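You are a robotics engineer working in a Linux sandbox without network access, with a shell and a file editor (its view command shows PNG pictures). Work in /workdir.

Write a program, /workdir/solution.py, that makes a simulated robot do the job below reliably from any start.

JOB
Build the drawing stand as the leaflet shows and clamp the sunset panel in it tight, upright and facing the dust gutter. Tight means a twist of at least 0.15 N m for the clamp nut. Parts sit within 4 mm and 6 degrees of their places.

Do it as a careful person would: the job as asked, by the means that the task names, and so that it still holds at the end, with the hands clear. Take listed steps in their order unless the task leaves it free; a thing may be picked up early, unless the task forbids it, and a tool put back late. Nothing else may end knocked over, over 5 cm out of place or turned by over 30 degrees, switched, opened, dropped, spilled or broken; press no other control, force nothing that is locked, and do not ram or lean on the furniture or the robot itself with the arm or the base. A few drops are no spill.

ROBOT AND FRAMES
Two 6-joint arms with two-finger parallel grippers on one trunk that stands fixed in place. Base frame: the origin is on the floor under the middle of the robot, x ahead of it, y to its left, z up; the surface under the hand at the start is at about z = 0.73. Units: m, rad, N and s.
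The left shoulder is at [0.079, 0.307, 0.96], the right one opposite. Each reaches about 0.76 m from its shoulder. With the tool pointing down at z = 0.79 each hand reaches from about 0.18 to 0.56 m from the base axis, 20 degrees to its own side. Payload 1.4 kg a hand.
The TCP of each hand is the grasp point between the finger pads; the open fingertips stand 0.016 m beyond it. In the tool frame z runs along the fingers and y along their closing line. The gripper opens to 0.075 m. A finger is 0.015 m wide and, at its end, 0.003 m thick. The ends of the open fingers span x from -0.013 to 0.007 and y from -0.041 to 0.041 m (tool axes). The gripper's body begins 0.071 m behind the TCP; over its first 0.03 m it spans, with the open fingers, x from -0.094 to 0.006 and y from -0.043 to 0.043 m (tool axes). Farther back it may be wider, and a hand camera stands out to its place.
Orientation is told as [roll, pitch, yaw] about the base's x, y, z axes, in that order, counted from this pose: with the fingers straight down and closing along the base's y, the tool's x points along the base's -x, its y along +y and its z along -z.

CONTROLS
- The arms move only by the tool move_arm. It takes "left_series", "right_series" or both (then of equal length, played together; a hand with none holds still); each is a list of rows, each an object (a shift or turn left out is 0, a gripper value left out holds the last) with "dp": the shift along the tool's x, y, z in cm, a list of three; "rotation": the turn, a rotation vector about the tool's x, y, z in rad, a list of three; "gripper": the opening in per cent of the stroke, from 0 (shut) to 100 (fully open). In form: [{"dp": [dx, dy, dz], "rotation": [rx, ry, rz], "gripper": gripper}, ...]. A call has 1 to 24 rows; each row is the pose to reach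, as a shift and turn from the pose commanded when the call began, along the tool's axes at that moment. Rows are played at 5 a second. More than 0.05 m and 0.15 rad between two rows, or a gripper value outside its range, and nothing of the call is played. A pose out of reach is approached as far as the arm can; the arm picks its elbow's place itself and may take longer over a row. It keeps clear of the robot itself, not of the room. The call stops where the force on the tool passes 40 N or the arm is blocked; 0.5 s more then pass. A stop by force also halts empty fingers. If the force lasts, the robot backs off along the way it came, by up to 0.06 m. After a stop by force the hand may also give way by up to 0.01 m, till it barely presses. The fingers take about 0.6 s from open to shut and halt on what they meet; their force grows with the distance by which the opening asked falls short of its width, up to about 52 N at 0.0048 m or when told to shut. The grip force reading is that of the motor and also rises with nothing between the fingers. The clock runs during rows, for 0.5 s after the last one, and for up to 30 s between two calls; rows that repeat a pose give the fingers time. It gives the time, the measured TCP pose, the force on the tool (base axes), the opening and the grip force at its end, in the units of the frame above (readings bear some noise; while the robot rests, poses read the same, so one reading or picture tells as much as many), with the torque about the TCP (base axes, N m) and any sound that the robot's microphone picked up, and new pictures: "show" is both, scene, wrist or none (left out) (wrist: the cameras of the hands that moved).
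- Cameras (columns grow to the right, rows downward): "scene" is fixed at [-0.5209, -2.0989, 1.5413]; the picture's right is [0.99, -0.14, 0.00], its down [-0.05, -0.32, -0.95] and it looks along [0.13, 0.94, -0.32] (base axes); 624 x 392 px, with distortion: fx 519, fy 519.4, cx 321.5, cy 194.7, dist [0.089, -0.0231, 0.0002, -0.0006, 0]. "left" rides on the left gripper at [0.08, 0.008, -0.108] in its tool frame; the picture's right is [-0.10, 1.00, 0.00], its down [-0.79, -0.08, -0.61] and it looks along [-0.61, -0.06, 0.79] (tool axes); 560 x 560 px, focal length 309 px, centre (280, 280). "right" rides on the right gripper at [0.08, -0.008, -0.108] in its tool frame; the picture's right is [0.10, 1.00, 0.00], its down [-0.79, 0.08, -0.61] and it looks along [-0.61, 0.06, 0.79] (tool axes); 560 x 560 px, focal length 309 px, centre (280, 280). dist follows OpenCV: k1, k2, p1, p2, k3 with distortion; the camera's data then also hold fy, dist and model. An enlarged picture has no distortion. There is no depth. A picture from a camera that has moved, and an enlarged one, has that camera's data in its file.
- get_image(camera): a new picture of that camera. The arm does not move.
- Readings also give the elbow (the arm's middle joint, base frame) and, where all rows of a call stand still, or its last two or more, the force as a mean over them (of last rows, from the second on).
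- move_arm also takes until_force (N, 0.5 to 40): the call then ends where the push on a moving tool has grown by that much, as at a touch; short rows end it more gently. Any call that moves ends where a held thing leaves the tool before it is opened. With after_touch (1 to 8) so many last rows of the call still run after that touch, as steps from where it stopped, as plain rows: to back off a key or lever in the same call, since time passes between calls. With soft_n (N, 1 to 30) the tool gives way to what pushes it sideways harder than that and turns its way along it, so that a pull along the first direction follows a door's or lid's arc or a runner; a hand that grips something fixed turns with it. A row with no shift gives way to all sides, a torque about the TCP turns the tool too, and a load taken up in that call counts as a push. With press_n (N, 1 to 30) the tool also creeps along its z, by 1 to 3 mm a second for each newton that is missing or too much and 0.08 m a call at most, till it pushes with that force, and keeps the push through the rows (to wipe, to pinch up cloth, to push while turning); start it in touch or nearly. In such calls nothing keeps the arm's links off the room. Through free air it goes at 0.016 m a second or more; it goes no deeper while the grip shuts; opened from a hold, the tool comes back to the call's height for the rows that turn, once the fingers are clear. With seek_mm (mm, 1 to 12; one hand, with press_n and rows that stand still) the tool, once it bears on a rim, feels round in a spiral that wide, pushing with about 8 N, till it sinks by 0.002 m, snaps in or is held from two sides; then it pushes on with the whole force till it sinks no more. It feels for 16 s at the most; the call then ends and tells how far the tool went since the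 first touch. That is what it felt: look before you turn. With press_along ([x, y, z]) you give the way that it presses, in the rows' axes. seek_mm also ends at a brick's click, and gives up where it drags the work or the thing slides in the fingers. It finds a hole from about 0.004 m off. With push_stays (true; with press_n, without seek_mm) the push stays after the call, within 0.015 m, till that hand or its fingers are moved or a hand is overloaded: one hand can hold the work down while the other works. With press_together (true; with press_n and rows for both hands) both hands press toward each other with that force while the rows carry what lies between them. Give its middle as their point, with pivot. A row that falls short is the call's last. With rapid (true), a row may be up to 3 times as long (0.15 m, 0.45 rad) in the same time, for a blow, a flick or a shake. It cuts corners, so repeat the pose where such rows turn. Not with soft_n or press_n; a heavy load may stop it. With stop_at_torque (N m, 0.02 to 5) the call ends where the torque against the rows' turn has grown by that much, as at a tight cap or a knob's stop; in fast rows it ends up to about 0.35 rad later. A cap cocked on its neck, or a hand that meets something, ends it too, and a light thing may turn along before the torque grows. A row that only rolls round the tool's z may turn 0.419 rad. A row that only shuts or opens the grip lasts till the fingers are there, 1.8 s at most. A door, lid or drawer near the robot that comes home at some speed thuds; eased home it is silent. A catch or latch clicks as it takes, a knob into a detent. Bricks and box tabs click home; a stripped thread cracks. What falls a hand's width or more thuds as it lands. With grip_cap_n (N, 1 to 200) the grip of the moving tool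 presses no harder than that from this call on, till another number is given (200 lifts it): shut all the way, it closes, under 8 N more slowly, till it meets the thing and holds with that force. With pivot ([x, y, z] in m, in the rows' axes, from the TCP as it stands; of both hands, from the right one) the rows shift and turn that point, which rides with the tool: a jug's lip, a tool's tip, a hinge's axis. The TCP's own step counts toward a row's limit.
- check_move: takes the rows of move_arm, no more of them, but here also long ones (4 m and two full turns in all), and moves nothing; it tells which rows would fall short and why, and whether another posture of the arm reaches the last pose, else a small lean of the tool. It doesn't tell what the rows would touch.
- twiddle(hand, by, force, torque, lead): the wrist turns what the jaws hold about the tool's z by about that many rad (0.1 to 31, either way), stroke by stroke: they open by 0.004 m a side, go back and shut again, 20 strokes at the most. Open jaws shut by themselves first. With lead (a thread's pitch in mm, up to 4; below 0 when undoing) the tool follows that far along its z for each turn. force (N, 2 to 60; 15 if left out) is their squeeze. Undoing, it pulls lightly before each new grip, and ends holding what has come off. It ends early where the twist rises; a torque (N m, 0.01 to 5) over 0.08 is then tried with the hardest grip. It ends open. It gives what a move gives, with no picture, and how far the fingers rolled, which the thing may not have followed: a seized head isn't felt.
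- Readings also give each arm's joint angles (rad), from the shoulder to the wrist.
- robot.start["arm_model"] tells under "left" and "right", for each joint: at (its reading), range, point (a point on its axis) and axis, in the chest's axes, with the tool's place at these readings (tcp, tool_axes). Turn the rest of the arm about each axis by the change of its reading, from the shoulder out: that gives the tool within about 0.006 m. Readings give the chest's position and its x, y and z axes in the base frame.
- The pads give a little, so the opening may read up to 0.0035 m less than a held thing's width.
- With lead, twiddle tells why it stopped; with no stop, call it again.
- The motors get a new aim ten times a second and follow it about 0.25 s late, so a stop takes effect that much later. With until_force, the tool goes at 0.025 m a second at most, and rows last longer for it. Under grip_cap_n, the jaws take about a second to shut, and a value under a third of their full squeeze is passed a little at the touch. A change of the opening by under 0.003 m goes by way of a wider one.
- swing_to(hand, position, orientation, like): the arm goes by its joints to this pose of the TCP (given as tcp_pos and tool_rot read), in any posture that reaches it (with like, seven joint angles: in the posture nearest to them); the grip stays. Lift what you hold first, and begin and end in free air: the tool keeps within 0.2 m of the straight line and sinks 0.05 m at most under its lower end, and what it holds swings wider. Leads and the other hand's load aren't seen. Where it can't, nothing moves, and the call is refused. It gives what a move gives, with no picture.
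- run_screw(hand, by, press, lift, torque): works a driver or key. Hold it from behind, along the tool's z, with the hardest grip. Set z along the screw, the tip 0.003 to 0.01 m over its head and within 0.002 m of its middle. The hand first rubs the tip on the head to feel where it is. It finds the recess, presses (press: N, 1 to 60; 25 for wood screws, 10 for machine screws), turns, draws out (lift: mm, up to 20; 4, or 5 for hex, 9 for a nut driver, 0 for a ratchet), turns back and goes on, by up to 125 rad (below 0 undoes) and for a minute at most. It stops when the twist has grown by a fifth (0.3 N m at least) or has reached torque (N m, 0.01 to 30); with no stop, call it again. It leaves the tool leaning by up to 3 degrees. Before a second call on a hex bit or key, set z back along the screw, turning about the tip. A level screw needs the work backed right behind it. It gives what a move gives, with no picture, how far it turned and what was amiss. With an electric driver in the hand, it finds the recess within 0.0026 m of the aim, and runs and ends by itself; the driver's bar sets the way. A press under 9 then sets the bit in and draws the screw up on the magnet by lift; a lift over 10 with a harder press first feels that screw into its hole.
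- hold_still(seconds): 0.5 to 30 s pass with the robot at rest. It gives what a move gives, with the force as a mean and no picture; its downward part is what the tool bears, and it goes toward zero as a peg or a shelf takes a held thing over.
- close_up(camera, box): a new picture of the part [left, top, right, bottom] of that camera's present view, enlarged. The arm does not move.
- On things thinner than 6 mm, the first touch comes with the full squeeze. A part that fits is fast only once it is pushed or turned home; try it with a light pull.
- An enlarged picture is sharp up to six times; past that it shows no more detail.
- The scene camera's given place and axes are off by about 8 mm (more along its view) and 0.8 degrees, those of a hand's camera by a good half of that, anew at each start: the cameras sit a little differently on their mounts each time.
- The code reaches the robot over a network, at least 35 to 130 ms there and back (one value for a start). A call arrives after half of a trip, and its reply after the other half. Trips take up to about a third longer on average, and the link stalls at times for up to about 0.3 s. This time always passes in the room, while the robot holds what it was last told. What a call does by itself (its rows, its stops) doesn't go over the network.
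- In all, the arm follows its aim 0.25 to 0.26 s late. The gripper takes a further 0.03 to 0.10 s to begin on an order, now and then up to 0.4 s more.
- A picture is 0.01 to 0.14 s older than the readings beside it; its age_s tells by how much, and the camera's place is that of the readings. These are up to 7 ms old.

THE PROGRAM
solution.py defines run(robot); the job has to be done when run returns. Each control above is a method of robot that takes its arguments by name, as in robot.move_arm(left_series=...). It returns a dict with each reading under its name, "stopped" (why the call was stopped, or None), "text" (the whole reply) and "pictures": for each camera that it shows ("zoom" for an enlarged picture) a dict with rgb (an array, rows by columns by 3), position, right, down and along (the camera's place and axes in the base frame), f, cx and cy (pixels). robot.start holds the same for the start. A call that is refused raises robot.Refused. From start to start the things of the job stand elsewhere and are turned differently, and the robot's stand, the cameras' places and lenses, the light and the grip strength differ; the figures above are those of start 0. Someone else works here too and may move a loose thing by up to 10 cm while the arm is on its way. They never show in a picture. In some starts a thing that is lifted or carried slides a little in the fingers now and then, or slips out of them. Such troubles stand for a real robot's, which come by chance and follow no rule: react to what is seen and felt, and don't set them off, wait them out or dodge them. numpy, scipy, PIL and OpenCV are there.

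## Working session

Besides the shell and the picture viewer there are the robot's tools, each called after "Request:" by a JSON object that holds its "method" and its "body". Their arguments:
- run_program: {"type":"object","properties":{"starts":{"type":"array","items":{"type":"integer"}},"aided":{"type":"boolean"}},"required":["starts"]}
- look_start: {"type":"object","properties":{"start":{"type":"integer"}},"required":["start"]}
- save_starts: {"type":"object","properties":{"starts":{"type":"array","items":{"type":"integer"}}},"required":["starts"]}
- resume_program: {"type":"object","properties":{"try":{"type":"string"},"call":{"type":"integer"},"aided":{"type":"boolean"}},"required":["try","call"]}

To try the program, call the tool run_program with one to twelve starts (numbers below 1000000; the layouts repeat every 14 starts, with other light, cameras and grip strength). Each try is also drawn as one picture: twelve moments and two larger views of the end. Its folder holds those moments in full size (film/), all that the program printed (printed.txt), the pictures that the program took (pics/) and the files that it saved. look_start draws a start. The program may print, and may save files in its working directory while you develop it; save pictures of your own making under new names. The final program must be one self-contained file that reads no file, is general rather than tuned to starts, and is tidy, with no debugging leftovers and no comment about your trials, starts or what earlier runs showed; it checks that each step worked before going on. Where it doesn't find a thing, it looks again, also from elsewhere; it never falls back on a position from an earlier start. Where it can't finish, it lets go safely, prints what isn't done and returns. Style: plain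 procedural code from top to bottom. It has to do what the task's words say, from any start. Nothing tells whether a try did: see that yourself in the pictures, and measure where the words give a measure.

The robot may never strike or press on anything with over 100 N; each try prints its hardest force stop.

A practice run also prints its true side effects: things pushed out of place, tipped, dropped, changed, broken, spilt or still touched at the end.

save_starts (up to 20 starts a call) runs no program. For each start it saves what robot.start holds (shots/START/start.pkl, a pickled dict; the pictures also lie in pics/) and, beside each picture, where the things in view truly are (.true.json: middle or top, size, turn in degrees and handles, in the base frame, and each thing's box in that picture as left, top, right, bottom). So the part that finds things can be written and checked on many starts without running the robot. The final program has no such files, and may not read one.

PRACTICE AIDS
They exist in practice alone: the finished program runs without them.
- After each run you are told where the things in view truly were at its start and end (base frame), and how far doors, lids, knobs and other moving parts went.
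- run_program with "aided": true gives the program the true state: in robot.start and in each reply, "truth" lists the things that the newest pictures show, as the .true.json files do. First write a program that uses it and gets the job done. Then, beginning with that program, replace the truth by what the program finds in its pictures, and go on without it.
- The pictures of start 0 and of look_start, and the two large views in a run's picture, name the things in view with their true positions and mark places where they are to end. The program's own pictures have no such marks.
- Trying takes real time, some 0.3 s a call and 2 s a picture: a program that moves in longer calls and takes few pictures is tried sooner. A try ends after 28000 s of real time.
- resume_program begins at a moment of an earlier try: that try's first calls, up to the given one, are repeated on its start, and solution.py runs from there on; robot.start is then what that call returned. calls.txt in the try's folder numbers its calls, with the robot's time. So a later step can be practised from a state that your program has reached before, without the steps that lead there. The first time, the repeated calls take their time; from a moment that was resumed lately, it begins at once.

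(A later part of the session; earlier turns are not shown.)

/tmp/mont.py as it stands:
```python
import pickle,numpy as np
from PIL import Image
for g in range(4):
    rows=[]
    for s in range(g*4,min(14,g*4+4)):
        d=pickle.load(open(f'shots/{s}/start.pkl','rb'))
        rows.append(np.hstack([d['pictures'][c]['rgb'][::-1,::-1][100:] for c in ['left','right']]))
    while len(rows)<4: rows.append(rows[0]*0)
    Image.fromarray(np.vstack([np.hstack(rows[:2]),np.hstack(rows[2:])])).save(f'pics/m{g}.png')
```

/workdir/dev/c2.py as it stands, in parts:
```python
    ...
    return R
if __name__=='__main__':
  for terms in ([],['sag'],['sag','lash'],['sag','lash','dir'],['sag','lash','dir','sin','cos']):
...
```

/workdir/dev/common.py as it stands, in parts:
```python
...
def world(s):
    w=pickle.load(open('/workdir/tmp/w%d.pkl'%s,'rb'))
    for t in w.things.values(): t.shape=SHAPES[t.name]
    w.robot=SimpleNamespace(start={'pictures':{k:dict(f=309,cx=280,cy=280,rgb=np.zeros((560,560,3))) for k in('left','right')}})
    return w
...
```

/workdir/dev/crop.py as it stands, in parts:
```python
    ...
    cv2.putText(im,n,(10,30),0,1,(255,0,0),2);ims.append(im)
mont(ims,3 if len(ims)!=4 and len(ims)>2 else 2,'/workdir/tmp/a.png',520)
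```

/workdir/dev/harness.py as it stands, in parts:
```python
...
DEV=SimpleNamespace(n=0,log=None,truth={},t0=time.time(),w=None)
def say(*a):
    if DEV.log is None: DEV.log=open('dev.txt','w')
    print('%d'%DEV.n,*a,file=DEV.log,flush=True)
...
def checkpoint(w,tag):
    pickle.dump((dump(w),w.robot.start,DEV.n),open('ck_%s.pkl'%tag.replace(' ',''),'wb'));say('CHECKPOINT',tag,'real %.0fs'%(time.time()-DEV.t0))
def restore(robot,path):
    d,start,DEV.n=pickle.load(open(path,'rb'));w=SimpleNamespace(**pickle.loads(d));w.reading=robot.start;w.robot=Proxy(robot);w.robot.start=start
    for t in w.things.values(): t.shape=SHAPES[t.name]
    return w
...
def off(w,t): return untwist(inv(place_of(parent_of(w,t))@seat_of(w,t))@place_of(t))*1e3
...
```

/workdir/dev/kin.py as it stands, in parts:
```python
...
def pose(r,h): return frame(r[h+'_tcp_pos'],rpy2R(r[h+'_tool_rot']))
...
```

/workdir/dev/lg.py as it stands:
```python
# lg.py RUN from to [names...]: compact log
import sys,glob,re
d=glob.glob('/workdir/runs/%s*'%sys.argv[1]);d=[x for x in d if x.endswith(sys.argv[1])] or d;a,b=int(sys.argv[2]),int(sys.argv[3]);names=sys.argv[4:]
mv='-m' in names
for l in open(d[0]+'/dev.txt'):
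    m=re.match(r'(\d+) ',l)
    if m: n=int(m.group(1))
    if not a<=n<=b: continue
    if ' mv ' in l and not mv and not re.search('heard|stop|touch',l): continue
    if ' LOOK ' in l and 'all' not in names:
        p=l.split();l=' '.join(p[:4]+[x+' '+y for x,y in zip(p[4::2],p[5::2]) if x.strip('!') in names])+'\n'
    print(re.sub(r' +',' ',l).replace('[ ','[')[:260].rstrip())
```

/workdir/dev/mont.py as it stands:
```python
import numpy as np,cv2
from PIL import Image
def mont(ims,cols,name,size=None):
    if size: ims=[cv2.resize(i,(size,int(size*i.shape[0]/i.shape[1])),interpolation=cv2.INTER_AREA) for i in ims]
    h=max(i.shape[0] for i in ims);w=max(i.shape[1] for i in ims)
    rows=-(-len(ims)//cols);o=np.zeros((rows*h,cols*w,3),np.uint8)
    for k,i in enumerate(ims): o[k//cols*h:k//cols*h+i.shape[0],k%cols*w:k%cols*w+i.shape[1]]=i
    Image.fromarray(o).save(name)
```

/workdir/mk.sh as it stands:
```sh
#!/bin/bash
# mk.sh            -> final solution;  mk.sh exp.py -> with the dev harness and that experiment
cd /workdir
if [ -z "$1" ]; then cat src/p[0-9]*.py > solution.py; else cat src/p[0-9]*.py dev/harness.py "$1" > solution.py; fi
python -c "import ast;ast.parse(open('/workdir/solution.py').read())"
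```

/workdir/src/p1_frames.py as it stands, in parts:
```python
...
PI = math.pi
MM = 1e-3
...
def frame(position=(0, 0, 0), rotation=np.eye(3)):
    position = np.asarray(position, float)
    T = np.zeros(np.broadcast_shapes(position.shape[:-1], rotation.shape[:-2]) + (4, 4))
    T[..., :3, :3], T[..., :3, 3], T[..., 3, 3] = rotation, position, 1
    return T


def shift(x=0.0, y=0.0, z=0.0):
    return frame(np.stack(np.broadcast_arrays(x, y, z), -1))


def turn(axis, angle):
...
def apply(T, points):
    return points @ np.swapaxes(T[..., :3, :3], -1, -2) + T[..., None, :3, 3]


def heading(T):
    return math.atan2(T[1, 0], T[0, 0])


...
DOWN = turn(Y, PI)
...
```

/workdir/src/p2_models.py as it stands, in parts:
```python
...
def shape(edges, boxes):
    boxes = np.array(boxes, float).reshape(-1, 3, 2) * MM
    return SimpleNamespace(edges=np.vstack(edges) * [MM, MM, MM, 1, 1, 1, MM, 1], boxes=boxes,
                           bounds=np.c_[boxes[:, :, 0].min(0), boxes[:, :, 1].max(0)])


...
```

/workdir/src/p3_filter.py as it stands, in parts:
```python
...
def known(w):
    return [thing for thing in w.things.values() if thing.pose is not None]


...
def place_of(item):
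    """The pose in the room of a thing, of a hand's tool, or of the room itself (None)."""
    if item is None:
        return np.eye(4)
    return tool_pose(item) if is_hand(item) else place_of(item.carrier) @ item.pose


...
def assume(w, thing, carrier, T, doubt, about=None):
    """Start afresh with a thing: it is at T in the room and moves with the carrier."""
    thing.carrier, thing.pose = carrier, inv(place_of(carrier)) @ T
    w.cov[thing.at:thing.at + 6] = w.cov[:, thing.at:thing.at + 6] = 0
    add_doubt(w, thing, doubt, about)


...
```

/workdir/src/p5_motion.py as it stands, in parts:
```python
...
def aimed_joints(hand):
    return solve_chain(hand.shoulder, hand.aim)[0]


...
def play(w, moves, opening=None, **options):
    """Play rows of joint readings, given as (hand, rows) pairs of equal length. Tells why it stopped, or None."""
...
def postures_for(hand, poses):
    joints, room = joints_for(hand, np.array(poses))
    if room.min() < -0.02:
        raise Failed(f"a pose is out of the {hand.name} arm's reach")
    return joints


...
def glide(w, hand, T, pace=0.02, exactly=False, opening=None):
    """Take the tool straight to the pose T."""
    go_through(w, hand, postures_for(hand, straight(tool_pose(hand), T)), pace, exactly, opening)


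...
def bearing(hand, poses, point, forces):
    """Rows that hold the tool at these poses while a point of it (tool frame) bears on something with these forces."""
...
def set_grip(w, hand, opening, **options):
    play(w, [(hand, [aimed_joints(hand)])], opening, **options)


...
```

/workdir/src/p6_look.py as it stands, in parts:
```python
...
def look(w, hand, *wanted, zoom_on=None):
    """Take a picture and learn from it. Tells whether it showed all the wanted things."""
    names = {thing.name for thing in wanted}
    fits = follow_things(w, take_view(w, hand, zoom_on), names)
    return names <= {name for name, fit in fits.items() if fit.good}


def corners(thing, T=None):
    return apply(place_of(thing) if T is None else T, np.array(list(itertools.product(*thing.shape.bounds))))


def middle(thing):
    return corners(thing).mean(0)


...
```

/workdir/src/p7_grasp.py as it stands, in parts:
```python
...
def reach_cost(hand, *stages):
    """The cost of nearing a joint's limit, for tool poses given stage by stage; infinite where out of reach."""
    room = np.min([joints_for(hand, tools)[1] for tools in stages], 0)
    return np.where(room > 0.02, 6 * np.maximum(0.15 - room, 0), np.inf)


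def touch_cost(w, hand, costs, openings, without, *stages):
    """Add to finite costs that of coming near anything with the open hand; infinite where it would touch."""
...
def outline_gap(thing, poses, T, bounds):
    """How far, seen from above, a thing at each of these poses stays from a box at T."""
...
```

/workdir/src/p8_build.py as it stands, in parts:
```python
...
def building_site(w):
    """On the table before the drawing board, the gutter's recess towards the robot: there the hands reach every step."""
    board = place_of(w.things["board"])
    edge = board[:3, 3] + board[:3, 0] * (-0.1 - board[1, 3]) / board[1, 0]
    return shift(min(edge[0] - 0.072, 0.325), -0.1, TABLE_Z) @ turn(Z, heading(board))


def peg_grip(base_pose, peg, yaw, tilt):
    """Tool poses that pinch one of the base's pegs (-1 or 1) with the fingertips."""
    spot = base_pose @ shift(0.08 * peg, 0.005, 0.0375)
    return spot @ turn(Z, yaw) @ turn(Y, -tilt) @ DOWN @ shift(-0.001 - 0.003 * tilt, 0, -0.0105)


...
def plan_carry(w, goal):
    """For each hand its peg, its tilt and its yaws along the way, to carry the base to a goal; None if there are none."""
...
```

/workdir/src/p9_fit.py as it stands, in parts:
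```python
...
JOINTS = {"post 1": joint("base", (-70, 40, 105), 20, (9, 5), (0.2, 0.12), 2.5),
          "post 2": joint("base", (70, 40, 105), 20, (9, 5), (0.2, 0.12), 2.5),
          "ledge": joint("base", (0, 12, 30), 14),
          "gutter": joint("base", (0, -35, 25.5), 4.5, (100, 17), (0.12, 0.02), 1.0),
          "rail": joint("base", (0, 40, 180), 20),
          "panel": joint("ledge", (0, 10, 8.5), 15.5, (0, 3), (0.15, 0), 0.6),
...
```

```bash
cd /workdir; python dev/lg.py 028_start0 351 420 nut rail -m | sed "s/'name.*'centre'//; s/'size.*'yaw'//; s/'box.*//"
```

```text
352 mv l23 p[277.8 380.6 1067.2] F[-1.4 0.5 -2.7] M[0.03, 0.05, -0.01] w75.0 g0
353 mv r24 p[368.2 -99.7 980.6] F[0.8 0.2 -0.2] M[0.02, 0.0, -0.01] w24.8 g52
354 mv r24 p[368. -97.7 978.6] F[0.8 1.4 -0.4] M[-0.01, 0.0, 0.0] w24.8 g52
355 mv r5 p[368.1 -99.8 979.2] F[2. 0. -0.3] M[-0.04, 0.0, -0.01] w24.8 g52
356 mv r8 p[366.9 -98.3 976.5] F[0.9 1. 0.3] M[0.04, -0.01, 0.0] w24.8 g52
357 mv r8 p[367.1 -98.4 978. ] F[-1.1 -1.3 -1.6] M[0.03, 0.02, 0.01] w24.8 g52
358 mv r8 p[367.4 -100.1 977.2] F[-1.8 -1. -0.8] M[-0.03, 0.01, 0.01] w24.8 g52
359 mv r8 p[366.7 -99.7 977.4] F[-0.1 -1.2 -1.9] M[0.0, 0.01, 0.01] w24.8 g52
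360 mv r8 p[367.8 -100.1 977.2] F[-1.9 -1.1 -0.9] M[0.04, -0.03, -0.02] w24.8 g52
361 mv r8 p[368.1 -98.6 978. ] F[-2.4 -1.9 -1.4] M[0.01, 0.02, 0.0] w24.8 g52
362 mv r8 p[367.6 -99.8 977.1] F[-1.5 -1.3 -2.3] M[-0.04, -0.03, 0.01] w24.8 g52
363 LOOK r f309 rail 82,77/0/86 nut 66,66/0/39
363 off [-0.9 -0.8 17.3 -53.9 28.3 44.2]
364 mv r8 p[367.6 -99.6 977.8] F[1.1 1.5 0.5] M[-0.04, -0.03, -0.04] w24.8 g52
365 mv r8 p[368.4 -98.6 977.7] F[-1.5 -1. -0.3] M[0.01, 0.01, 0.01] w24.7 g52
366 LOOK r f309 rail 85,80/1/85 nut 89,83/0/39
366 off [0.5 -0.6 17.9 -54.9 24. 41.5]
367 mv r8 p[367.3 -98.6 971.3] F[-1.1 -0.6 -1.5] M[0.03, -0.02, 0.02] w24.7 g52
367 down [-0.3 1. 11.5 -48.1 23.6 38.4]
368 LOOK r f309 rail 85,79/1/83 nut 97,91/0/39
368 down [0.1 0.6 11.4 -50. 24.4 41.1] {: [0.367, -0.1, 0.961], : 57.0, 'tilt': 2, 'foot_top_z': [0.953, 0.968]}
369 mv r24 p[367.6 -101.7 967.5] F[-1.3 -0.2 -1.9] M[0.02, 0.0, 0.02] w24.7 g52 {'stop_at_torque': 0.25}
369 turned [0.5 0.7 7.5 -35.3 17.1 -12.4] [-3.8 -3.9 0.4 -1.3 4.3 5.3]
370 mv r1 p[368.1 -102.1 967.2] F[0.5 0.8 -0.4] M[-0.01, -0.01, -0.04] w35.7 g0
371 LOOK r f309 rail 98,91/1/58 nut 82,67/4/58
371 open [-0.4 0.1 6. -29.5 13.5 -12.4] {: [0.367, -0.1, 0.955], : -126.0, 'tilt': 0, 'foot_top_z': [0.948, 0.962]}
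372 mv r24 p[368.3 -101.1 965.3] F[-2.2 -1.1 -1. ] M[0.02, 0.0, -0.03] w35.7 g0
373 mv r8 p[367.9 -99. 965.9] F[0.9 -0.3 0.3] M[-0.03, 0.02, 0.01] w35.7 g0
374 mv r1 p[368. -99.2 966. ] F[-0.4 0.3 1.1] M[-0.02, 0.0, 0.01] w24.8 g52
375 mv r24 p[365.9 -101.5 965.2] F[2.2 0.5 4.9] M[0.02, -0.02, 0.01] w24.8 g52 {'stop_at_torque': 0.25}
375 turned [-1. 0.9 5.1 -41.1 15.4 -57.8] [-1.6 -1.9 7.2 -8.7 -5.7 11.3]
376 mv r1 p[365.5 -101.3 965.6] F[-0.4 0.2 0.4] M[0.02, 0.02, 0.02] w35.9 g0
377 LOOK r f309 rail 94,86/5/59 nut 72,64/4/58
377 open [0.2 -0.5 5.1 -26.1 18.5 -57.9] {: [0.367, -0.1, 0.954], : 56.0, 'tilt': 0, 'foot_top_z': [0.947, 0.961]}
378 mv r24 p[367.4 -101.2 964.6] F[-1.9 -1.9 -1.4] M[0.01, -0.04, -0.03] w35.9 g0
379 mv r8 p[367.4 -100.3 964.8] F[1. 1.3 0.3] M[-0.01, 0.0, -0.04] w35.9 g0
380 mv r1 p[367.7 -99.3 964.4] F[1.3 1.5 2.6] M[0.07, 0.03, 0.02] w24.8 g52
381 mv r24 p[366.4 -101. 964.1] F[3.3 1.2 4.8] M[0.07, 0.03, 0.06] w24.8 g52 {'stop_at_torque': 0.25}
381 turned [0.3 -1.4 4.6 -16.1 15.4 -107.9] [-1.3 -0.6 4.2 -3.1 -7.8 9.6]
382 mv r1 p[365.9 -100.5 964.4] F[1. -0.1 0.3] M[0.0, 0.0, 0.01] w35.9 g0
383 LOOK r f309 rail 71,69/7/59 nut 70,58/3/58
383 open [-0.7 -0.4 4.4 -16.9 2.5 -108.1] {: [0.367, -0.1, 0.954], : -125.0, 'tilt': 0, 'foot_top_z': [0.947, 0.961]}
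384 mv r24 p[368.2 -101.1 964.1] F[-0.1 -0.5 -0.9] M[0.0, 0.0, 0.0] w35.9 g0
385 mv r8 p[368.2 -98.9 964. ] F[0.5 0.1 1. ] M[0.03, -0.01, -0.02] w35.9 g0
386 mv r1 p[368.2 -99.1 964. ] F[-0.2 0.7 0.2] M[0.03, 0.01, 0.03] w24.8 g53
387 mv r24 p[366.1 -101.4 963.3] F[2.2 1.6 5.8] M[-0.05, 0.0, 0.04] w24.8 g52 {'stop_at_torque': 0.25}
387 turned [-1. 0.2 3.6 -28.4 -2.6 108.4] [-1.3 2. 0.1 -0.6 -7. 11.7]
388 mv r1 p[365.8 -101. 963.7] F[0.1 -0.4 -0.9] M[0.01, 0.0, 0.02] w35.9 g0
389 LOOK r f309 rail 71,60/7/59 nut 75,58/3/58
389 open [0.4 -0.3 3.2 -15.9 1.3 108.4] {: [0.367, -0.1, 0.953], : 55.0, 'tilt': 0, 'foot_top_z': [0.946, 0.96]}
390 mv r24 p[368.5 -99.7 963.2] F[0.8 0.1 -0.2] M[0.02, 0.0, 0.0] w35.9 g0
391 mv r8 p[367.2 -99.3 962.5] F[1.5 1.1 1.7] M[0.03, -0.01, -0.01] w35.9 g0
392 mv r1 p[367.7 -99.4 962.5] F[0.2 0. 0.8] M[-0.03, 0.0, 0.03] w25.0 g52
393 mv r24 p[366.4 -100.9 962.2] F[1.7 0.8 2.5] M[0.07, -0.02, 0.02] w24.8 g52 {'stop_at_torque': 0.25}
393 turned [0.8 -1.5 2.8 -6.4 0.9 67.2] [-2.9 -3. 7.4 -5.7 -5.7 12.3]
394 mv r1 p[365.8 -101.6 961.9] F[2. 1.4 0.9] M[0.0, 0.03, 0.04] w35.9 g0
395 LOOK r f309 rail 74,65/5/59 nut 79,64/4/58
395 open [-0.4 -0.1 2.7 -9. -6.8 66.7] {: [0.367, -0.1, 0.953], : -125.0, 'tilt': 0, 'foot_top_z': [0.946, 0.96]}
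396 mv r24 p[368.5 -100.8 963.6] F[-0.1 0. -0.9] M[0.06, -0.01, 0.01] w35.9 g0
397 mv r8 p[367.5 -99.6 963.3] F[0.5 -0.7 -1.5] M[0.03, 0.01, -0.01] w35.9 g0
398 mv r1 p[367.6 -99.7 963.3] F[0.3 -0.3 -0.4] M[-0.01, 0.03, 0.01] w25.0 g52
399 mv r24 p[366.6 -101. 962.4] F[-2.6 -0.6 0.4] M[0.0, 0.0, 0.05] w25.0 g52 {'stop_at_torque': 0.25}
399 turned [-1. 0.9 1.7 -21.6 -12.2 17.4] [-0.7 4. -0.1 1.3 -9.7 8.7]
400 mv r1 p[367.1 -101.8 962.4] F[-0.9 -0.3 0. ] M[-0.02, 0.03, 0.04] w36.0 g0
401 LOOK r f309 rail 72,65/5/59 nut 74,55/4/58
401 open [0.3 -0.4 2.1 -12.4 -0.9 17.6] {: [0.367, -0.1, 0.952], : 53.0, 'tilt': 0, 'foot_top_z': [0.945, 0.959]}
402 mv r24 p[368.9 -101.6 962.5] F[3. 2.6 1.3] M[-0.05, 0.02, -0.06] w36.0 g0
403 mv r8 p[368.8 -99.3 962.4] F[1.2 2.1 0.6] M[0.01, 0.01, -0.01] w36.0 g0
404 mv r1 p[367.6 -99.1 962.2] F[0.8 1.9 1.8] M[0.06, 0.06, 0.01] w24.8 g52
404 CHECKPOINT six real 197s
```

```bash
cd /workdir/dev; cat > e2.py <<'EOF'
def experiment(robot):
    w=restore(robot,'../028_start0/ck_six.pkl');t=w.things['nut'];hand=t.carrier;rail=w.things['rail']
    def tools(h,r):
        p=(place_of(rail)@JOINTS['nut'].seat)[:3,3];b=math.atan2(*(p-hand.shoulder[:3,3])[1::-1])
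        return frame(p+[0,0,h])@turn(Z,b+r)@DOWN@frame(-held)
    held=t.pose[:3,3].copy();R=np.linspace(1.6,-1.6,24);hi=0
    for k in range(6):
        h=off(w,t)[2]*MM;r=1.6
        while r>-1.55:
            d=.06 if hi else .8 if h>.0016 else .2
            play(w,[(hand,bearing(hand,shift(z=-.00024*(1.6-r))@tools(h,np.linspace(r,r-d,7)[1:]),held,np.array([0,0,-1])))]);r-=d
            lag=(aimed_joints(hand)-hand.joints)[5]*1e3
            say('r %.2f lag %.0f Mz %.2f'%(r,lag,w.reading['right_moment'][2]),w.reading['right_force'],off(w,t)[:3])
            if lag>22 or hi:
                hi+=1;w.robot.get_image(camera='right');say('  yaws',[DEV.truth[n]['yaw'] for n in('clamp nut','panel clamp','head rail','stand base')],DEV.truth['clamp nut']['foot_top_z'])
            if hi>16: return
        assume(w,t,rail,place_of(t),[.001,.001,.001,.02,.02,.01])
        set_grip(w,hand,.036);look(w,hand,t,rail);say('open',off(w,t),DEV.truth['clamp nut']['foot_top_z'],DEV.truth['panel clamp']['foot_top_z'],DEV.truth['head rail']['foot_top_z'])
        h=off(w,t)[2]*MM
        play(w,[(hand,postures_for(hand,tools(h,R[::-1])))]);glide(w,hand,tools(h,R[0]),.008,True)
        set_grip(w,hand,0);assume(w,t,hand,place_of(t),[.001,.001,.001,.02,.02,.01]);checkpoint(w,'k%d'%k)
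EOF
cd ..; ./mk.sh dev/e2.py
```

```text
(no output)
```

Request:
{"method": "resume_program", "body": {"try": "028_start0", "call": 404, "aided": true}}

```text
start 0: the program ran to its end; ended at 969 s after 78 calls; force stops 0; side effects: te nut0 is still touched; picture: runs/029_start0/film.png
truly, at the start (base frame, m): stand base middle [0.411, 0.019, 0.759], turned -160.0 degrees; stand post middle [0.467, -0.275, 0.748], turned -180.0 degrees; stand post middle [0.523, -0.275, 0.748], turned -180.0 degrees; head rail middle [0.579, -0.275, 0.762], turned -90.0 degrees; grooved ledge middle [0.409, 0.205, 0.749], turned -175.0 degrees; dust gutter middle [0.545, 0.235, 0.749], turned -90.0 degrees; sunset panel middle [0.659, -0.225, 0.829], turned -90.0 degrees; panel clamp middle [0.672, 0.112, 0.75], turned 14.0 degrees; clamp nut middle [0.592, -0.465, 0.737], turned 171.0 degrees; press nut middle [0.485, 0.4, 0.737], turned -90.0 degrees; press nut middle [0.485, 0.47, 0.737], turned -90.0 degrees; rammer middle [0.552, 0.435, 0.756], turned -90.0 degrees; rammer middle [0.552, 0.383, 0.756], turned -90.0 degrees; rammer middle [0.552, 0.487, 0.756], turned -90.0 degrees; rammer holder middle [0.575, 0.435, 0.74], turned -90.0 degrees; rammer middle [0.598, 0.409, 0.756], turned -90.0 degrees
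truly, at the end (base frame, m): stand base middle [0.327, -0.102, 0.752], turned -88.0 degrees; stand post middle [0.365, -0.03, 0.835], turned -88.0 degrees; stand post middle [0.369, -0.17, 0.835], turned -88.0 degrees; head rail middle [0.367, -0.1, 0.934], turned -89.0 degrees; grooved ledge middle [0.339, -0.102, 0.772], turned -88.0 degrees; dust gutter middle [0.292, -0.102, 0.765], turned -88.0 degrees; sunset panel middle [0.349, -0.103, 0.85], turned -88.0 degrees; panel clamp middle [0.359, -0.1, 0.931], turned -89.0 degrees; clamp nut middle [0.367, -0.1, 0.949], turned 55.0 degrees; slotted block middle [0.628, -0.218, 0.753], turned -109.0 degrees; press nut middle [0.485, 0.4, 0.737], turned -90.0 degrees; drawing board middle [0.682, -0.025, 0.734], turned -90.0 degrees; press nut middle [0.485, 0.47, 0.737], turned -90.0 degrees
```

```bash
cd /workdir; python dev/lg.py 029_start0 404 600 nut | cut -c1-150 | tail -75
```

```text
405 r 0.80 lag 11 Mz 0.04 [-1.9, -1.8, 0.1] [-0.8 -1.1 2.4]
406 r 0.00 lag 13 Mz 0.03 [-2.2, -1.8, 1.0] [0.1 -1.3 2.3]
407 r -0.80 lag 10 Mz 0.07 [1.5, 0.2, 2.1] [0.5 -1.1 2.2]
408 r -1.60 lag 5 Mz 0.06 [3.3, 1.6, 4.2] [0.4 -1.8 2. ]
410 LOOK r f309 nut 82,70/4/58
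410 open [-0.2 -0. 2.4 -2.2 0.5 -34.1] [0.945, 0.959] [0.92, 0.942] [0.91, 0.957]
413 CHECKPOINT k0 real 194s
414 r 0.80 lag 5 Mz 0.05 [-3.3, -2.8, -0.2] [-0.7 1. 2.4]
415 r 0.00 lag 10 Mz 0.02 [-1.5, -0.1, 0.7] [-1.6 1. 2.4]
416 r -0.80 lag 8 Mz 0.04 [3.8, 1.9, 3.3] [-1. 1.8 2.3]
417 r -1.60 lag 9 Mz 0.06 [2.2, 1.6, 3.0] [-1.1 1.7 2.1]
419 LOOK r f309 nut 77,70/5/58
419 open [0.1 0.2 2.4 -10.2 7.9 -85.4] [0.944, 0.958] [0.92, 0.942] [0.91, 0.957]
422 CHECKPOINT k1 real 214s
423 r 0.80 lag 6 Mz 0.03 [-4.2, -2.3, -0.9] [-1.6 -0.8 2.3]
424 r 0.00 lag 7 Mz 0.03 [-4.2, -2.5, -0.3] [0. -0.5 2.5]
425 r -0.80 lag 11 Mz 0.06 [2.4, 2.4, 2.7] [0.2 0. 2.5]
426 r -1.60 lag 10 Mz 0.04 [-2.7, -1.0, 0.5] [-0.1 -0.3 2.1]
428 LOOK r f309 nut 81,79/1/58
428 open [-0.2 -0.3 1.8 5.9 -0.2 126.6] [0.944, 0.958] [0.92, 0.942] [0.91, 0.957]
431 CHECKPOINT k2 real 234s
432 r 0.80 lag 5 Mz 0.04 [-3.0, -3.0, -0.3] [-0.1 -0.7 1.7]
433 r 0.00 lag 11 Mz 0.04 [-3.8, -1.9, 0.5] [-1.6 0.3 1.6]
434 r -0.80 lag 9 Mz 0.06 [3.3, 2.4, 5.2] [-1.5 1.2 1.3]
435 r -1.60 lag 11 Mz 0.05 [1.6, 1.8, 5.0] [-1.2 0.5 1.3]
437 LOOK r f309 nut 77,64/2/58
437 open [-0. 0.2 1.3 -2.6 1.9 78.8] [0.943, 0.957] [0.92, 0.942] [0.91, 0.957]
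440 CHECKPOINT k3 real 258s
441 r 1.40 lag 9 Mz 0.01 [-2.8, -2.1, -0.4] [-1.1 0.2 1.1]
442 r 1.20 lag 11 Mz 0.04 [-1.3, -0.8, -0.6] [-0.7 -0.7 1.1]
443 r 1.00 lag 16 Mz 0.06 [1.0, -0.2, 0.7] [-0.5 -0.5 1.5]
444 r 0.80 lag 12 Mz 0.03 [-3.7, -2.6, 0.3] [-0.4 -0.7 1.1]
445 r 0.60 lag 9 Mz 0.04 [-2.7, -2.0, -0.6] [-0.5 -0.2 1.2]
446 r 0.40 lag 12 Mz 0.07 [2.4, 1.2, 3.1] [0.2 0.2 1.5]
447 r 0.20 lag 14 Mz 0.04 [-2.2, -0.6, 0.3] [0.6 -0.7 1.3]
448 r 0.00 lag 13 Mz 0.08 [-0.4, -0.5, 2.1] [0.5 -0.4 1.2]
449 r -0.20 lag 12 Mz 0.04 [3.3, 2.8, 4.7] [0.9 -0.7 1.2]
450 r -0.40 lag 14 Mz 0.09 [3.1, 2.0, 3.8] [0.4 -0.3 1.2]
451 r -0.60 lag 8 Mz 0.00 [0.9, 0.5, 1.2] [0. -0.5 1.1]
452 r -0.80 lag 15 Mz 0.01 [3.0, 1.6, 3.2] [0.3 -0.7 1. ]
453 r -1.00 lag 9 Mz 0.07 [-3.6, -1.3, 2.0] [0.7 0. 0.8]
454 r -1.20 lag 14 Mz 0.01 [2.9, 2.1, 4.6] [0.1 -0.1 0.9]
455 r -1.40 lag 11 Mz 0.05 [3.5, 1.2, 4.8] [-0.1 0.1 0.6]
456 r -1.60 lag 8 Mz 0.04 [1.2, 0.4, 2.6] [0.3 -1.2 0.8]
458 LOOK r f309 nut 79,70/2/58
458 open [0.1 -0.2 0.8 6.2 -5.4 31.1] [0.943, 0.957] [0.92, 0.942] [0.91, 0.957]
461 CHECKPOINT k4 real 322s
462 r 1.40 lag 9 Mz 0.04 [-3.0, -2.5, -0.2] [-0.1 -1.1 1.1]
463 r 1.20 lag 13 Mz 0.04 [-1.9, -2.2, 0.1] [-0.3 -1.1 1.1]
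464 r 1.00 lag 13 Mz 0.07 [-2.8, -2.7, -0.4] [-0.9 -0.8 0.7]
465 r 0.80 lag 4 Mz 0.05 [-3.7, -3.2, 0.3] [0.1 -1.9 1.1]
466 r 0.60 lag 7 Mz 0.07 [-2.7, -2.9, 0.2] [-0.5 -1.5 0.8]
467 r 0.40 lag 14 Mz 0.08 [-2.1, -1.6, 0.5] [-0.3 0.7 0.9]
468 r 0.20 lag 11 Mz 0.02 [1.6, 1.8, 2.1] [-0.2 -0.4 0.8]
469 r 0.00 lag 8 Mz 0.04 [1.7, 1.2, 2.3] [0.4 0.5 0.9]
470 r -0.20 lag 12 Mz 0.02 [-3.1, -0.9, 0.9] [-0.5 0.8 0.7]
471 r -0.40 lag 11 Mz 0.05 [-2.6, -1.2, -0.1] [-0.7 0.4 0.7]
472 r -0.60 lag 9 Mz 0.06 [0.6, 1.1, 0.9] [-1.1 0.2 0.5]
473 r -0.80 lag 8 Mz 0.01 [4.3, 2.1, 1.1] [-0.8 0.9 1. ]
474 r -1.00 lag 12 Mz 0.04 [3.3, 2.0, 3.3] [-1.3 -0.1 0.6]
475 r -1.20 lag 13 Mz 0.03 [-1.6, -1.6, 0.0] [-0.9 0.1 0.3]
476 r -1.40 lag 7 Mz 0.10 [-2.7, -1.5, -0.7] [-1.4 -0.1 0.3]
477 r -1.60 lag 10 Mz 0.05 [2.4, 1.4, 2.5] [-1.4 0.1 0.3]
479 LOOK r f309 nut 73,58/3/57
479 open [0.2 -0. -0.1 -1.5 -2.5 -17.2] [0.942, 0.956] [0.92, 0.942] [0.91, 0.957]
482 CHECKPOINT k5 real 397s
```

```bash
cd /workdir/dev; sed -i "s#028_start0/ck_six#029_start0/ck_k5#; s/range(6)/range(3)/; s/hi>16/hi>24/" e2.py; cd ..; ./mk.sh dev/e2.py
```

```text
(no output)
```

Request:
{"method": "resume_program", "body": {"try": "029_start0", "call": 482, "aided": true}}

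```text
start 0: the program ran to its end; ended at 1061 s after 72 calls; force stops 0; side effects: te nut0 is still touched; picture: runs/030_start0/film.png
truly, at the start (base frame, m): stand base middle [0.411, 0.019, 0.759], turned -160.0 degrees; stand post middle [0.467, -0.275, 0.748], turned -180.0 degrees; stand post middle [0.523, -0.275, 0.748], turned -180.0 degrees; head rail middle [0.579, -0.275, 0.762], turned -90.0 degrees; grooved ledge middle [0.409, 0.205, 0.749], turned -175.0 degrees; dust gutter middle [0.545, 0.235, 0.749], turned -90.0 degrees; sunset panel middle [0.659, -0.225, 0.829], turned -90.0 degrees; panel clamp middle [0.672, 0.112, 0.75], turned 14.0 degrees; clamp nut middle [0.592, -0.465, 0.737], turned 171.0 degrees; press nut middle [0.485, 0.4, 0.737], turned -90.0 degrees; press nut middle [0.485, 0.47, 0.737], turned -90.0 degrees; rammer middle [0.552, 0.435, 0.756], turned -90.0 degrees; rammer middle [0.552, 0.383, 0.756], turned -90.0 degrees; rammer middle [0.552, 0.487, 0.756], turned -90.0 degrees; rammer holder middle [0.575, 0.435, 0.74], turned -90.0 degrees; rammer middle [0.598, 0.409, 0.756], turned -90.0 degrees
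truly, at the end (base frame, m): stand base middle [0.327, -0.102, 0.752], turned -88.0 degrees; stand post middle [0.365, -0.031, 0.835], turned -90.0 degrees; stand post middle [0.366, -0.171, 0.835], turned -89.0 degrees; head rail middle [0.363, -0.101, 0.934], turned -91.0 degrees; grooved ledge middle [0.339, -0.102, 0.772], turned -89.0 degrees; dust gutter middle [0.292, -0.102, 0.765], turned -88.0 degrees; sunset panel middle [0.347, -0.104, 0.85], turned -89.0 degrees; panel clamp middle [0.355, -0.101, 0.931], turned -91.0 degrees; clamp nut middle [0.363, -0.101, 0.949], turned 163.0 degrees; slotted block middle [0.628, -0.218, 0.753], turned -109.0 degrees; drawing board middle [0.682, -0.025, 0.734], turned -90.0 degrees; press nut middle [0.485, 0.4, 0.737], turned -90.0 degrees; press nut middle [0.485, 0.47, 0.737], turned -90.0 degrees; rammer middle [0.552, 0.383, 0.756], turned -90.0 degrees; rammer middle [0.552, 0.435, 0.756], turned -90.0 degrees; rammer middle [0.552, 0.487, 0.756], turned -90.0 degrees
```

```bash
cd /workdir; python dev/lg.py 030_start0 482 700 nut | cut -c1-150 | tr '\n' '~' | sed 's/~[0-9]* yaws/ /g' | tr '~' '\n' | tail -45
```

```text
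483 r 1.40 lag 12 Mz 0.05 [-1.8, -2.2, -0.2] [-0.4 -0.5 -0.1]
484 r 1.20 lag 10 Mz 0.03 [-2.6, -2.6, 0.1] [-1. 0.1 -0. ]
485 r 1.00 lag 10 Mz 0.05 [-3.4, -1.9, -0.2] [-0.6 0. -0. ]
486 r 0.80 lag 11 Mz 0.05 [-2.5, -1.5, 0.4] [-0.3 -1.2 -0. ]
487 r 0.60 lag 15 Mz -0.01 [1.2, 1.1, 1.8] [0.2 -1.5 0. ]
488 r 0.40 lag 9 Mz 0.05 [-3.3, -2.1, 0.4] [-0. -0.7 0.1]
489 r 0.20 lag 10 Mz 0.01 [-1.2, -0.4, -0.4] [-0.1 -0.9 0.1]
490 r 0.00 lag 13 Mz 0.07 [-1.7, -1.5, 1.3] [0.1 -0.6 -0.1]
491 r -0.20 lag 11 Mz 0.03 [3.2, 1.8, 3.6] [0.8 -1.6 -0.3]
492 r -0.40 lag 10 Mz 0.05 [1.8, 0.9, 3.5] [0.3 -1.4 -0.4]
493 r -0.60 lag 7 Mz 0.04 [3.2, 1.6, 3.3] [0.8 -1.5 -0.4]
494 r -0.80 lag 12 Mz 0.03 [-3.6, -2.6, 0.7] [0.9 -0.9 -0.6]
495 r -1.00 lag 10 Mz 0.06 [2.9, 2.5, 4.2] [0.8 -1.3 -0.2]
496 r -1.20 lag 10 Mz 0.02 [-1.1, -0.1, 1.1] [1.2 -1. -0.4]
497 r -1.40 lag 12 Mz 0.08 [2.4, 0.8, 3.7] [0.5 -1.8 -0.5]
498 r -1.60 lag 16 Mz 0.12 [-2.3, -1.4, 0.9] [1. -0.9 -0.3]
500 LOOK r f309 nut 69,54/3/55
500 open [-0.2 -0.1 -0.2 9.5 -3. -57. ] [0.942, 0.956] [0.92, 0.942] [0.91, 0.957]
503 CHECKPOINT k0 real 337s
504 r 1.40 lag 15 Mz 0.15 [-0.2, 0.6, 2.5] [-0.4 -0. -0.4]
505 r 1.20 lag 29 Mz 0.21 [-2.5, -1.2, 2.3] [-0.5 0.5 -0.5]  [-144.0, -91.0, -91.0, -88.0] [0.942, 0.956]
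507 r 1.14 lag 42 Mz 0.28 [-2.1, -0.5, 1.7] [-1.2 0.8 -0.8]  [-147.0, -91.0, -91.0, -88.0] [0.942, 0.956]
509 r 1.08 lag 38 Mz 0.33 [1.1, 0.2, 4.7] [-0.7 0.6 -0.6]  [-150.0, -91.0, -91.0, -88.0] [0.942, 0.956]
511 r 1.02 lag 48 Mz 0.31 [-0.9, -0.4, 3.3] [-1.3 1. -0.8]  [-153.0, -91.0, -91.0, -88.0] [0.942, 0.956]
513 r 0.96 lag 47 Mz 0.41 [-3.1, -1.4, 2.1] [-1.4 1.2 -0.8]  [-156.0, -91.0, -91.0, -88.0] [0.942, 0.956]
515 r 0.90 lag 54 Mz 0.43 [-1.4, -1.1, 4.2] [-1.2 0.9 -0.9]  [-159.0, -91.0, -91.0, -88.0] [0.942, 0.956]
517 r 0.84 lag 58 Mz 0.54 [-1.7, -1.2, 1.4] [-1.3 0.8 -0.8]  [-162.0, -91.0, -91.0, -88.0] [0.942, 0.956]
519 r 0.78 lag 64 Mz 0.54 [-2.9, -1.8, 1.8] [-1.7 0.9 -0.8]  [-165.0, -91.0, -91.0, -88.0] [0.942, 0.956]
521 r 0.72 lag 69 Mz 0.60 [1.9, 3.1, 6.0] [-1.7 1. -0.7]  [-167.0, -91.0, -92.0, -88.0] [0.942, 0.956]
523 r 0.66 lag 69 Mz 0.69 [-3.7, -2.1, 1.5] [-2.2 0.3 -0.6]  [-170.0, -91.0, -92.0, -88.0] [0.942, 0.956]
525 r 0.60 lag 76 Mz 0.70 [-4.2, -1.4, 0.8] [-2.7 0.3 -0.5]  [-173.0, -92.0, -92.0, -88.0] [0.942, 0.956]
527 r 0.54 lag 84 Mz 0.74 [-3.3, -0.9, 2.2] [-2.4 0.3 -0.7]  [-176.0, -92.0, -92.0, -88.0] [0.942, 0.956]
529 r 0.48 lag 89 Mz 0.78 [2.7, 3.4, 5.4] [-2.4 0.6 -0.5]  [-179.0, -92.0, -92.0, -88.0] [0.942, 0.956]
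531 r 0.42 lag 93 Mz 0.85 [-2.9, 0.3, 2.9] [-2.3 0.8 -0.5]  [178.0, -92.0, -92.0, -88.0] [0.942, 0.956]
533 r 0.36 lag 100 Mz 0.89 [-0.8, -0.5, 1.7] [-2.5 0.1 -0.4]  [176.0, -92.0, -92.0, -88.0] [0.942, 0.956]
535 r 0.30 lag 102 Mz 0.89 [-3.8, -2.0, 0.6] [-2.7 0.1 -0.5]  [172.0, -92.0, -92.0, -88.0] [0.942, 0.956]
537 r 0.24 lag 108 Mz 1.04 [0.7, 0.9, 4.2] [-3. -0.2 -0.5]  [170.0, -92.0, -92.0, -88.0] [0.942, 0.956]
539 r 0.18 lag 115 Mz 1.03 [-3.1, -0.2, 4.1] [-3.2 0.1 -0.8]  [167.0, -92.0, -92.0, -88.0] [0.942, 0.956]
541 r 0.12 lag 105 Mz 0.98 [2.0, 3.3, 5.4] [-2.7 -0.2 -0.5]  [166.0, -92.0, -92.0, -88.0] [0.942, 0.956]
543 r 0.06 lag 99 Mz 0.95 [2.3, 2.9, 7.8] [-2.4 -0.9 -0.7]  [165.0, -92.0, -92.0, -88.0] [0.942, 0.956]
545 r -0.00 lag 86 Mz 0.86 [-2.7, 0.3, 4.0] [-2.5 -1.5 -0.8]  [164.0, -92.0, -92.0, -88.0] [0.942, 0.956]
547 r -0.06 lag 79 Mz 0.73 [-3.0, -1.3, 2.2] [-2.4 -2.1 -0.5]  [164.0, -92.0, -92.0, -88.0] [0.942, 0.956]
549 r -0.12 lag 79 Mz 0.71 [2.2, 2.8, 7.7] [-2.1 -2.3 -0.5]  [163.0, -92.0, -92.0, -88.0] [0.942, 0.956]
551 r -0.18 lag 10 Mz 0.08 [-1.5, 0.2, 4.9] [-1.2 -1.8 -0.8]  [165.0, -89.0, -89.0, -88.0] [0.942, 0.956]
553 r -0.24 lag 27 Mz 0.22 [-0.6, 0.1, 4.3] [-1.3 -2.1 -0.5]  [163.0, -91.0, -91.0, -88.0] [0.942, 0.957]
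```

```bash
cd /workdir/dev
cat > t_carry.py <<'EOF'
from common import *
for s in range(14):
    w=world(s);B=place_of(w.things['base']);site=building_site(w)
    yaw,tilt=(v.ravel() for v in np.meshgrid(np.arange(36)*PI/18,np.arange(0,1.21,.15)))
    out=[]
    for hand in w.hands:
        for peg in(-1,1):
            T=peg_grip(B,peg,yaw,tilt);c=reach_cost(hand,T,shift(z=.05)@T);c2=touch_cost(w,hand,c,np.full(len(c),.02),['base'],T)
            out.append('%s%+d:%.2f/%.2f'%(hand.name[0],peg,np.where(np.isfinite(c),tilt,9).min(),np.where(np.isfinite(c2),tilt,9).min()))
    t0=time.time();p=plan_carry(w,site)
    near=sorted((float(outline_gap(w.things['base'],B[None],place_of(t),t.shape.bounds)[0].round(3)),t.name) for t in known(w) if t.kind not in('base','board'))[:2]
    print(s,B[:3,3],'%.0f'%np.degrees(heading(B)),'site %.3f'%site[0,3],*out,p is not None,'%.1fs'%(time.time()-t0),near)
EOF
OMP_NUM_THREADS=1 python t_carry.py
cat > maps.py <<'EOF'
from common import *
def draw(w,extra=(),label=''):
    im=np.full((330,560,3),255,np.uint8)
    px=lambda P:np.c_[280-P[:,1]*480,400-P[:,0]*480].astype(np.int32)
    for t in known(w):
        cv2.polylines(im,[cv2.convexHull(px(corners(t)))],True,(0,0,0) if t.kind!='board' else (150,150,150),1,cv2.LINE_AA)
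        if t.kind not in('board','block'): cv2.putText(im,t.name[:2],tuple(px(middle(t)[None])[0]+[-7,3]),0,.35,(255,0,0),1,cv2.LINE_AA)
    b=w.things['base']
    for T,c in [(place_of(b),(0,0,0)),(building_site(w),(0,170,0))]+[(T,(0,0,255)) for T in extra]:
        cv2.polylines(im,[cv2.convexHull(px(corners(b,T))),px(apply(T,np.array([[-.1,-.035,0],[.1,-.035,0]])))],True,c,1,cv2.LINE_AA)
    cv2.putText(im,label,(5,20),0,.7,(0,0,255),2);return im
if __name__=='__main__':
    ims=[draw(world(s),label=str(s)) for s in range(14)]+[np.zeros((330,560,3),np.uint8)]
    from PIL import Image;Image.fromarray(np.vstack([np.hstack(ims[k:k+3]) for k in range(0,15,3)])).save('/workdir/tmp/a.png')
EOF
python maps.py
```

```text
0 [0.41 0.02 0.74] -160 site 0.325 l-1:0.00/0.00 l+1:0.00/0.00 r-1:0.00/0.00 r+1:0.00/0.00 True 0.5s [(0.029, 'gutter'), (0.074, 'ledge')]
1 [0.35 0.02 0.74] -19 site 0.316 l-1:0.00/0.00 l+1:0.00/0.00 r-1:0.00/0.00 r+1:0.00/0.00 True 0.4s [(0.054, 'post 1'), (0.054, 'post 2')]
2 [0.43 0.08 0.74] 81 site 0.317 l-1:0.00/0.00 l+1:0.00/0.00 r-1:0.00/0.00 r+1:0.45/0.45 False 0.0s [(0.037, 'post 2'), (0.044, 'post 1')]
3 [0.42 0.03 0.74] 3 site 0.325 l-1:0.00/0.00 l+1:0.00/0.00 r-1:0.00/0.00 r+1:0.45/0.45 True 0.4s [(0.05, 'post 1'), (0.053, 'post 2')]
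4 [0.35 0.01 0.74] -39 site 0.308 l-1:0.00/0.00 l+1:0.00/0.00 r-1:0.00/0.00 r+1:0.00/0.00 True 0.5s [(0.032, 'post 1'), (0.057, 'post 2')]
5 [ 0.38 -0.08  0.74] 178 site 0.315 l-1:0.30/0.30 l+1:0.00/0.00 r-1:0.00/0.00 r+1:0.00/0.00 True 0.4s [(0.041, 'rail'), (0.043, 'ledge')]
6 [ 0.34 -0.09  0.74] 6 site 0.289 l-1:0.00/0.00 l+1:0.00/0.00 r-1:0.00/0.00 r+1:0.00/0.00 True 0.4s [(0.065, 'gutter'), (0.071, 'ledge')]
7 [0.35 0.03 0.74] 47 site 0.314 l-1:0.00/0.00 l+1:0.00/0.00 r-1:0.00/0.00 r+1:0.00/0.00 False 0.0s [(0.062, 'gutter'), (0.072, 'ledge')]
8 [0.51 0.11 0.74] 6 site 0.325 l-1:0.00/0.00 l+1:0.30/0.30 r-1:0.45/0.45 r+1:0.90/0.90 False 0.4s [(0.043, 'panel'), (0.061, 'block')]
9 [0.42 0.06 0.74] -176 site 0.325 l-1:0.00/0.00 l+1:0.00/0.00 r-1:0.30/0.30 r+1:0.00/0.00 False 0.4s [(0.042, 'ledge'), (0.047, 'gutter')]
10 [0.43 0.06 0.74] 174 site 0.325 l-1:0.00/0.00 l+1:0.00/0.00 r-1:0.45/0.45 r+1:0.00/0.00 True 0.4s [(0.058, 'nut'), (0.06, 'post 2')]
11 [0.43 0.04 0.74] 179 site 0.315 l-1:0.00/0.00 l+1:0.00/0.00 r-1:0.45/0.45 r+1:0.00/0.00 True 0.4s [(0.02, 'clamp'), (0.048, 'gutter')]
12 [ 0.44 -0.04  0.74] 16 site 0.325 l-1:0.00/0.00 l+1:0.45/0.45 r-1:0.00/0.00 r+1:0.00/0.00 False 0.4s [(0.078, 'post 1'), (0.085, 'ledge')]
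13 [0.52 0.05 0.74] 3 site 0.325 l-1:0.00/0.00 l+1:0.45/0.45 r-1:0.00/0.00 r+1:0.75/0.75 False 0.3s [(0.044, 'panel'), (0.047, 'clamp')]
```

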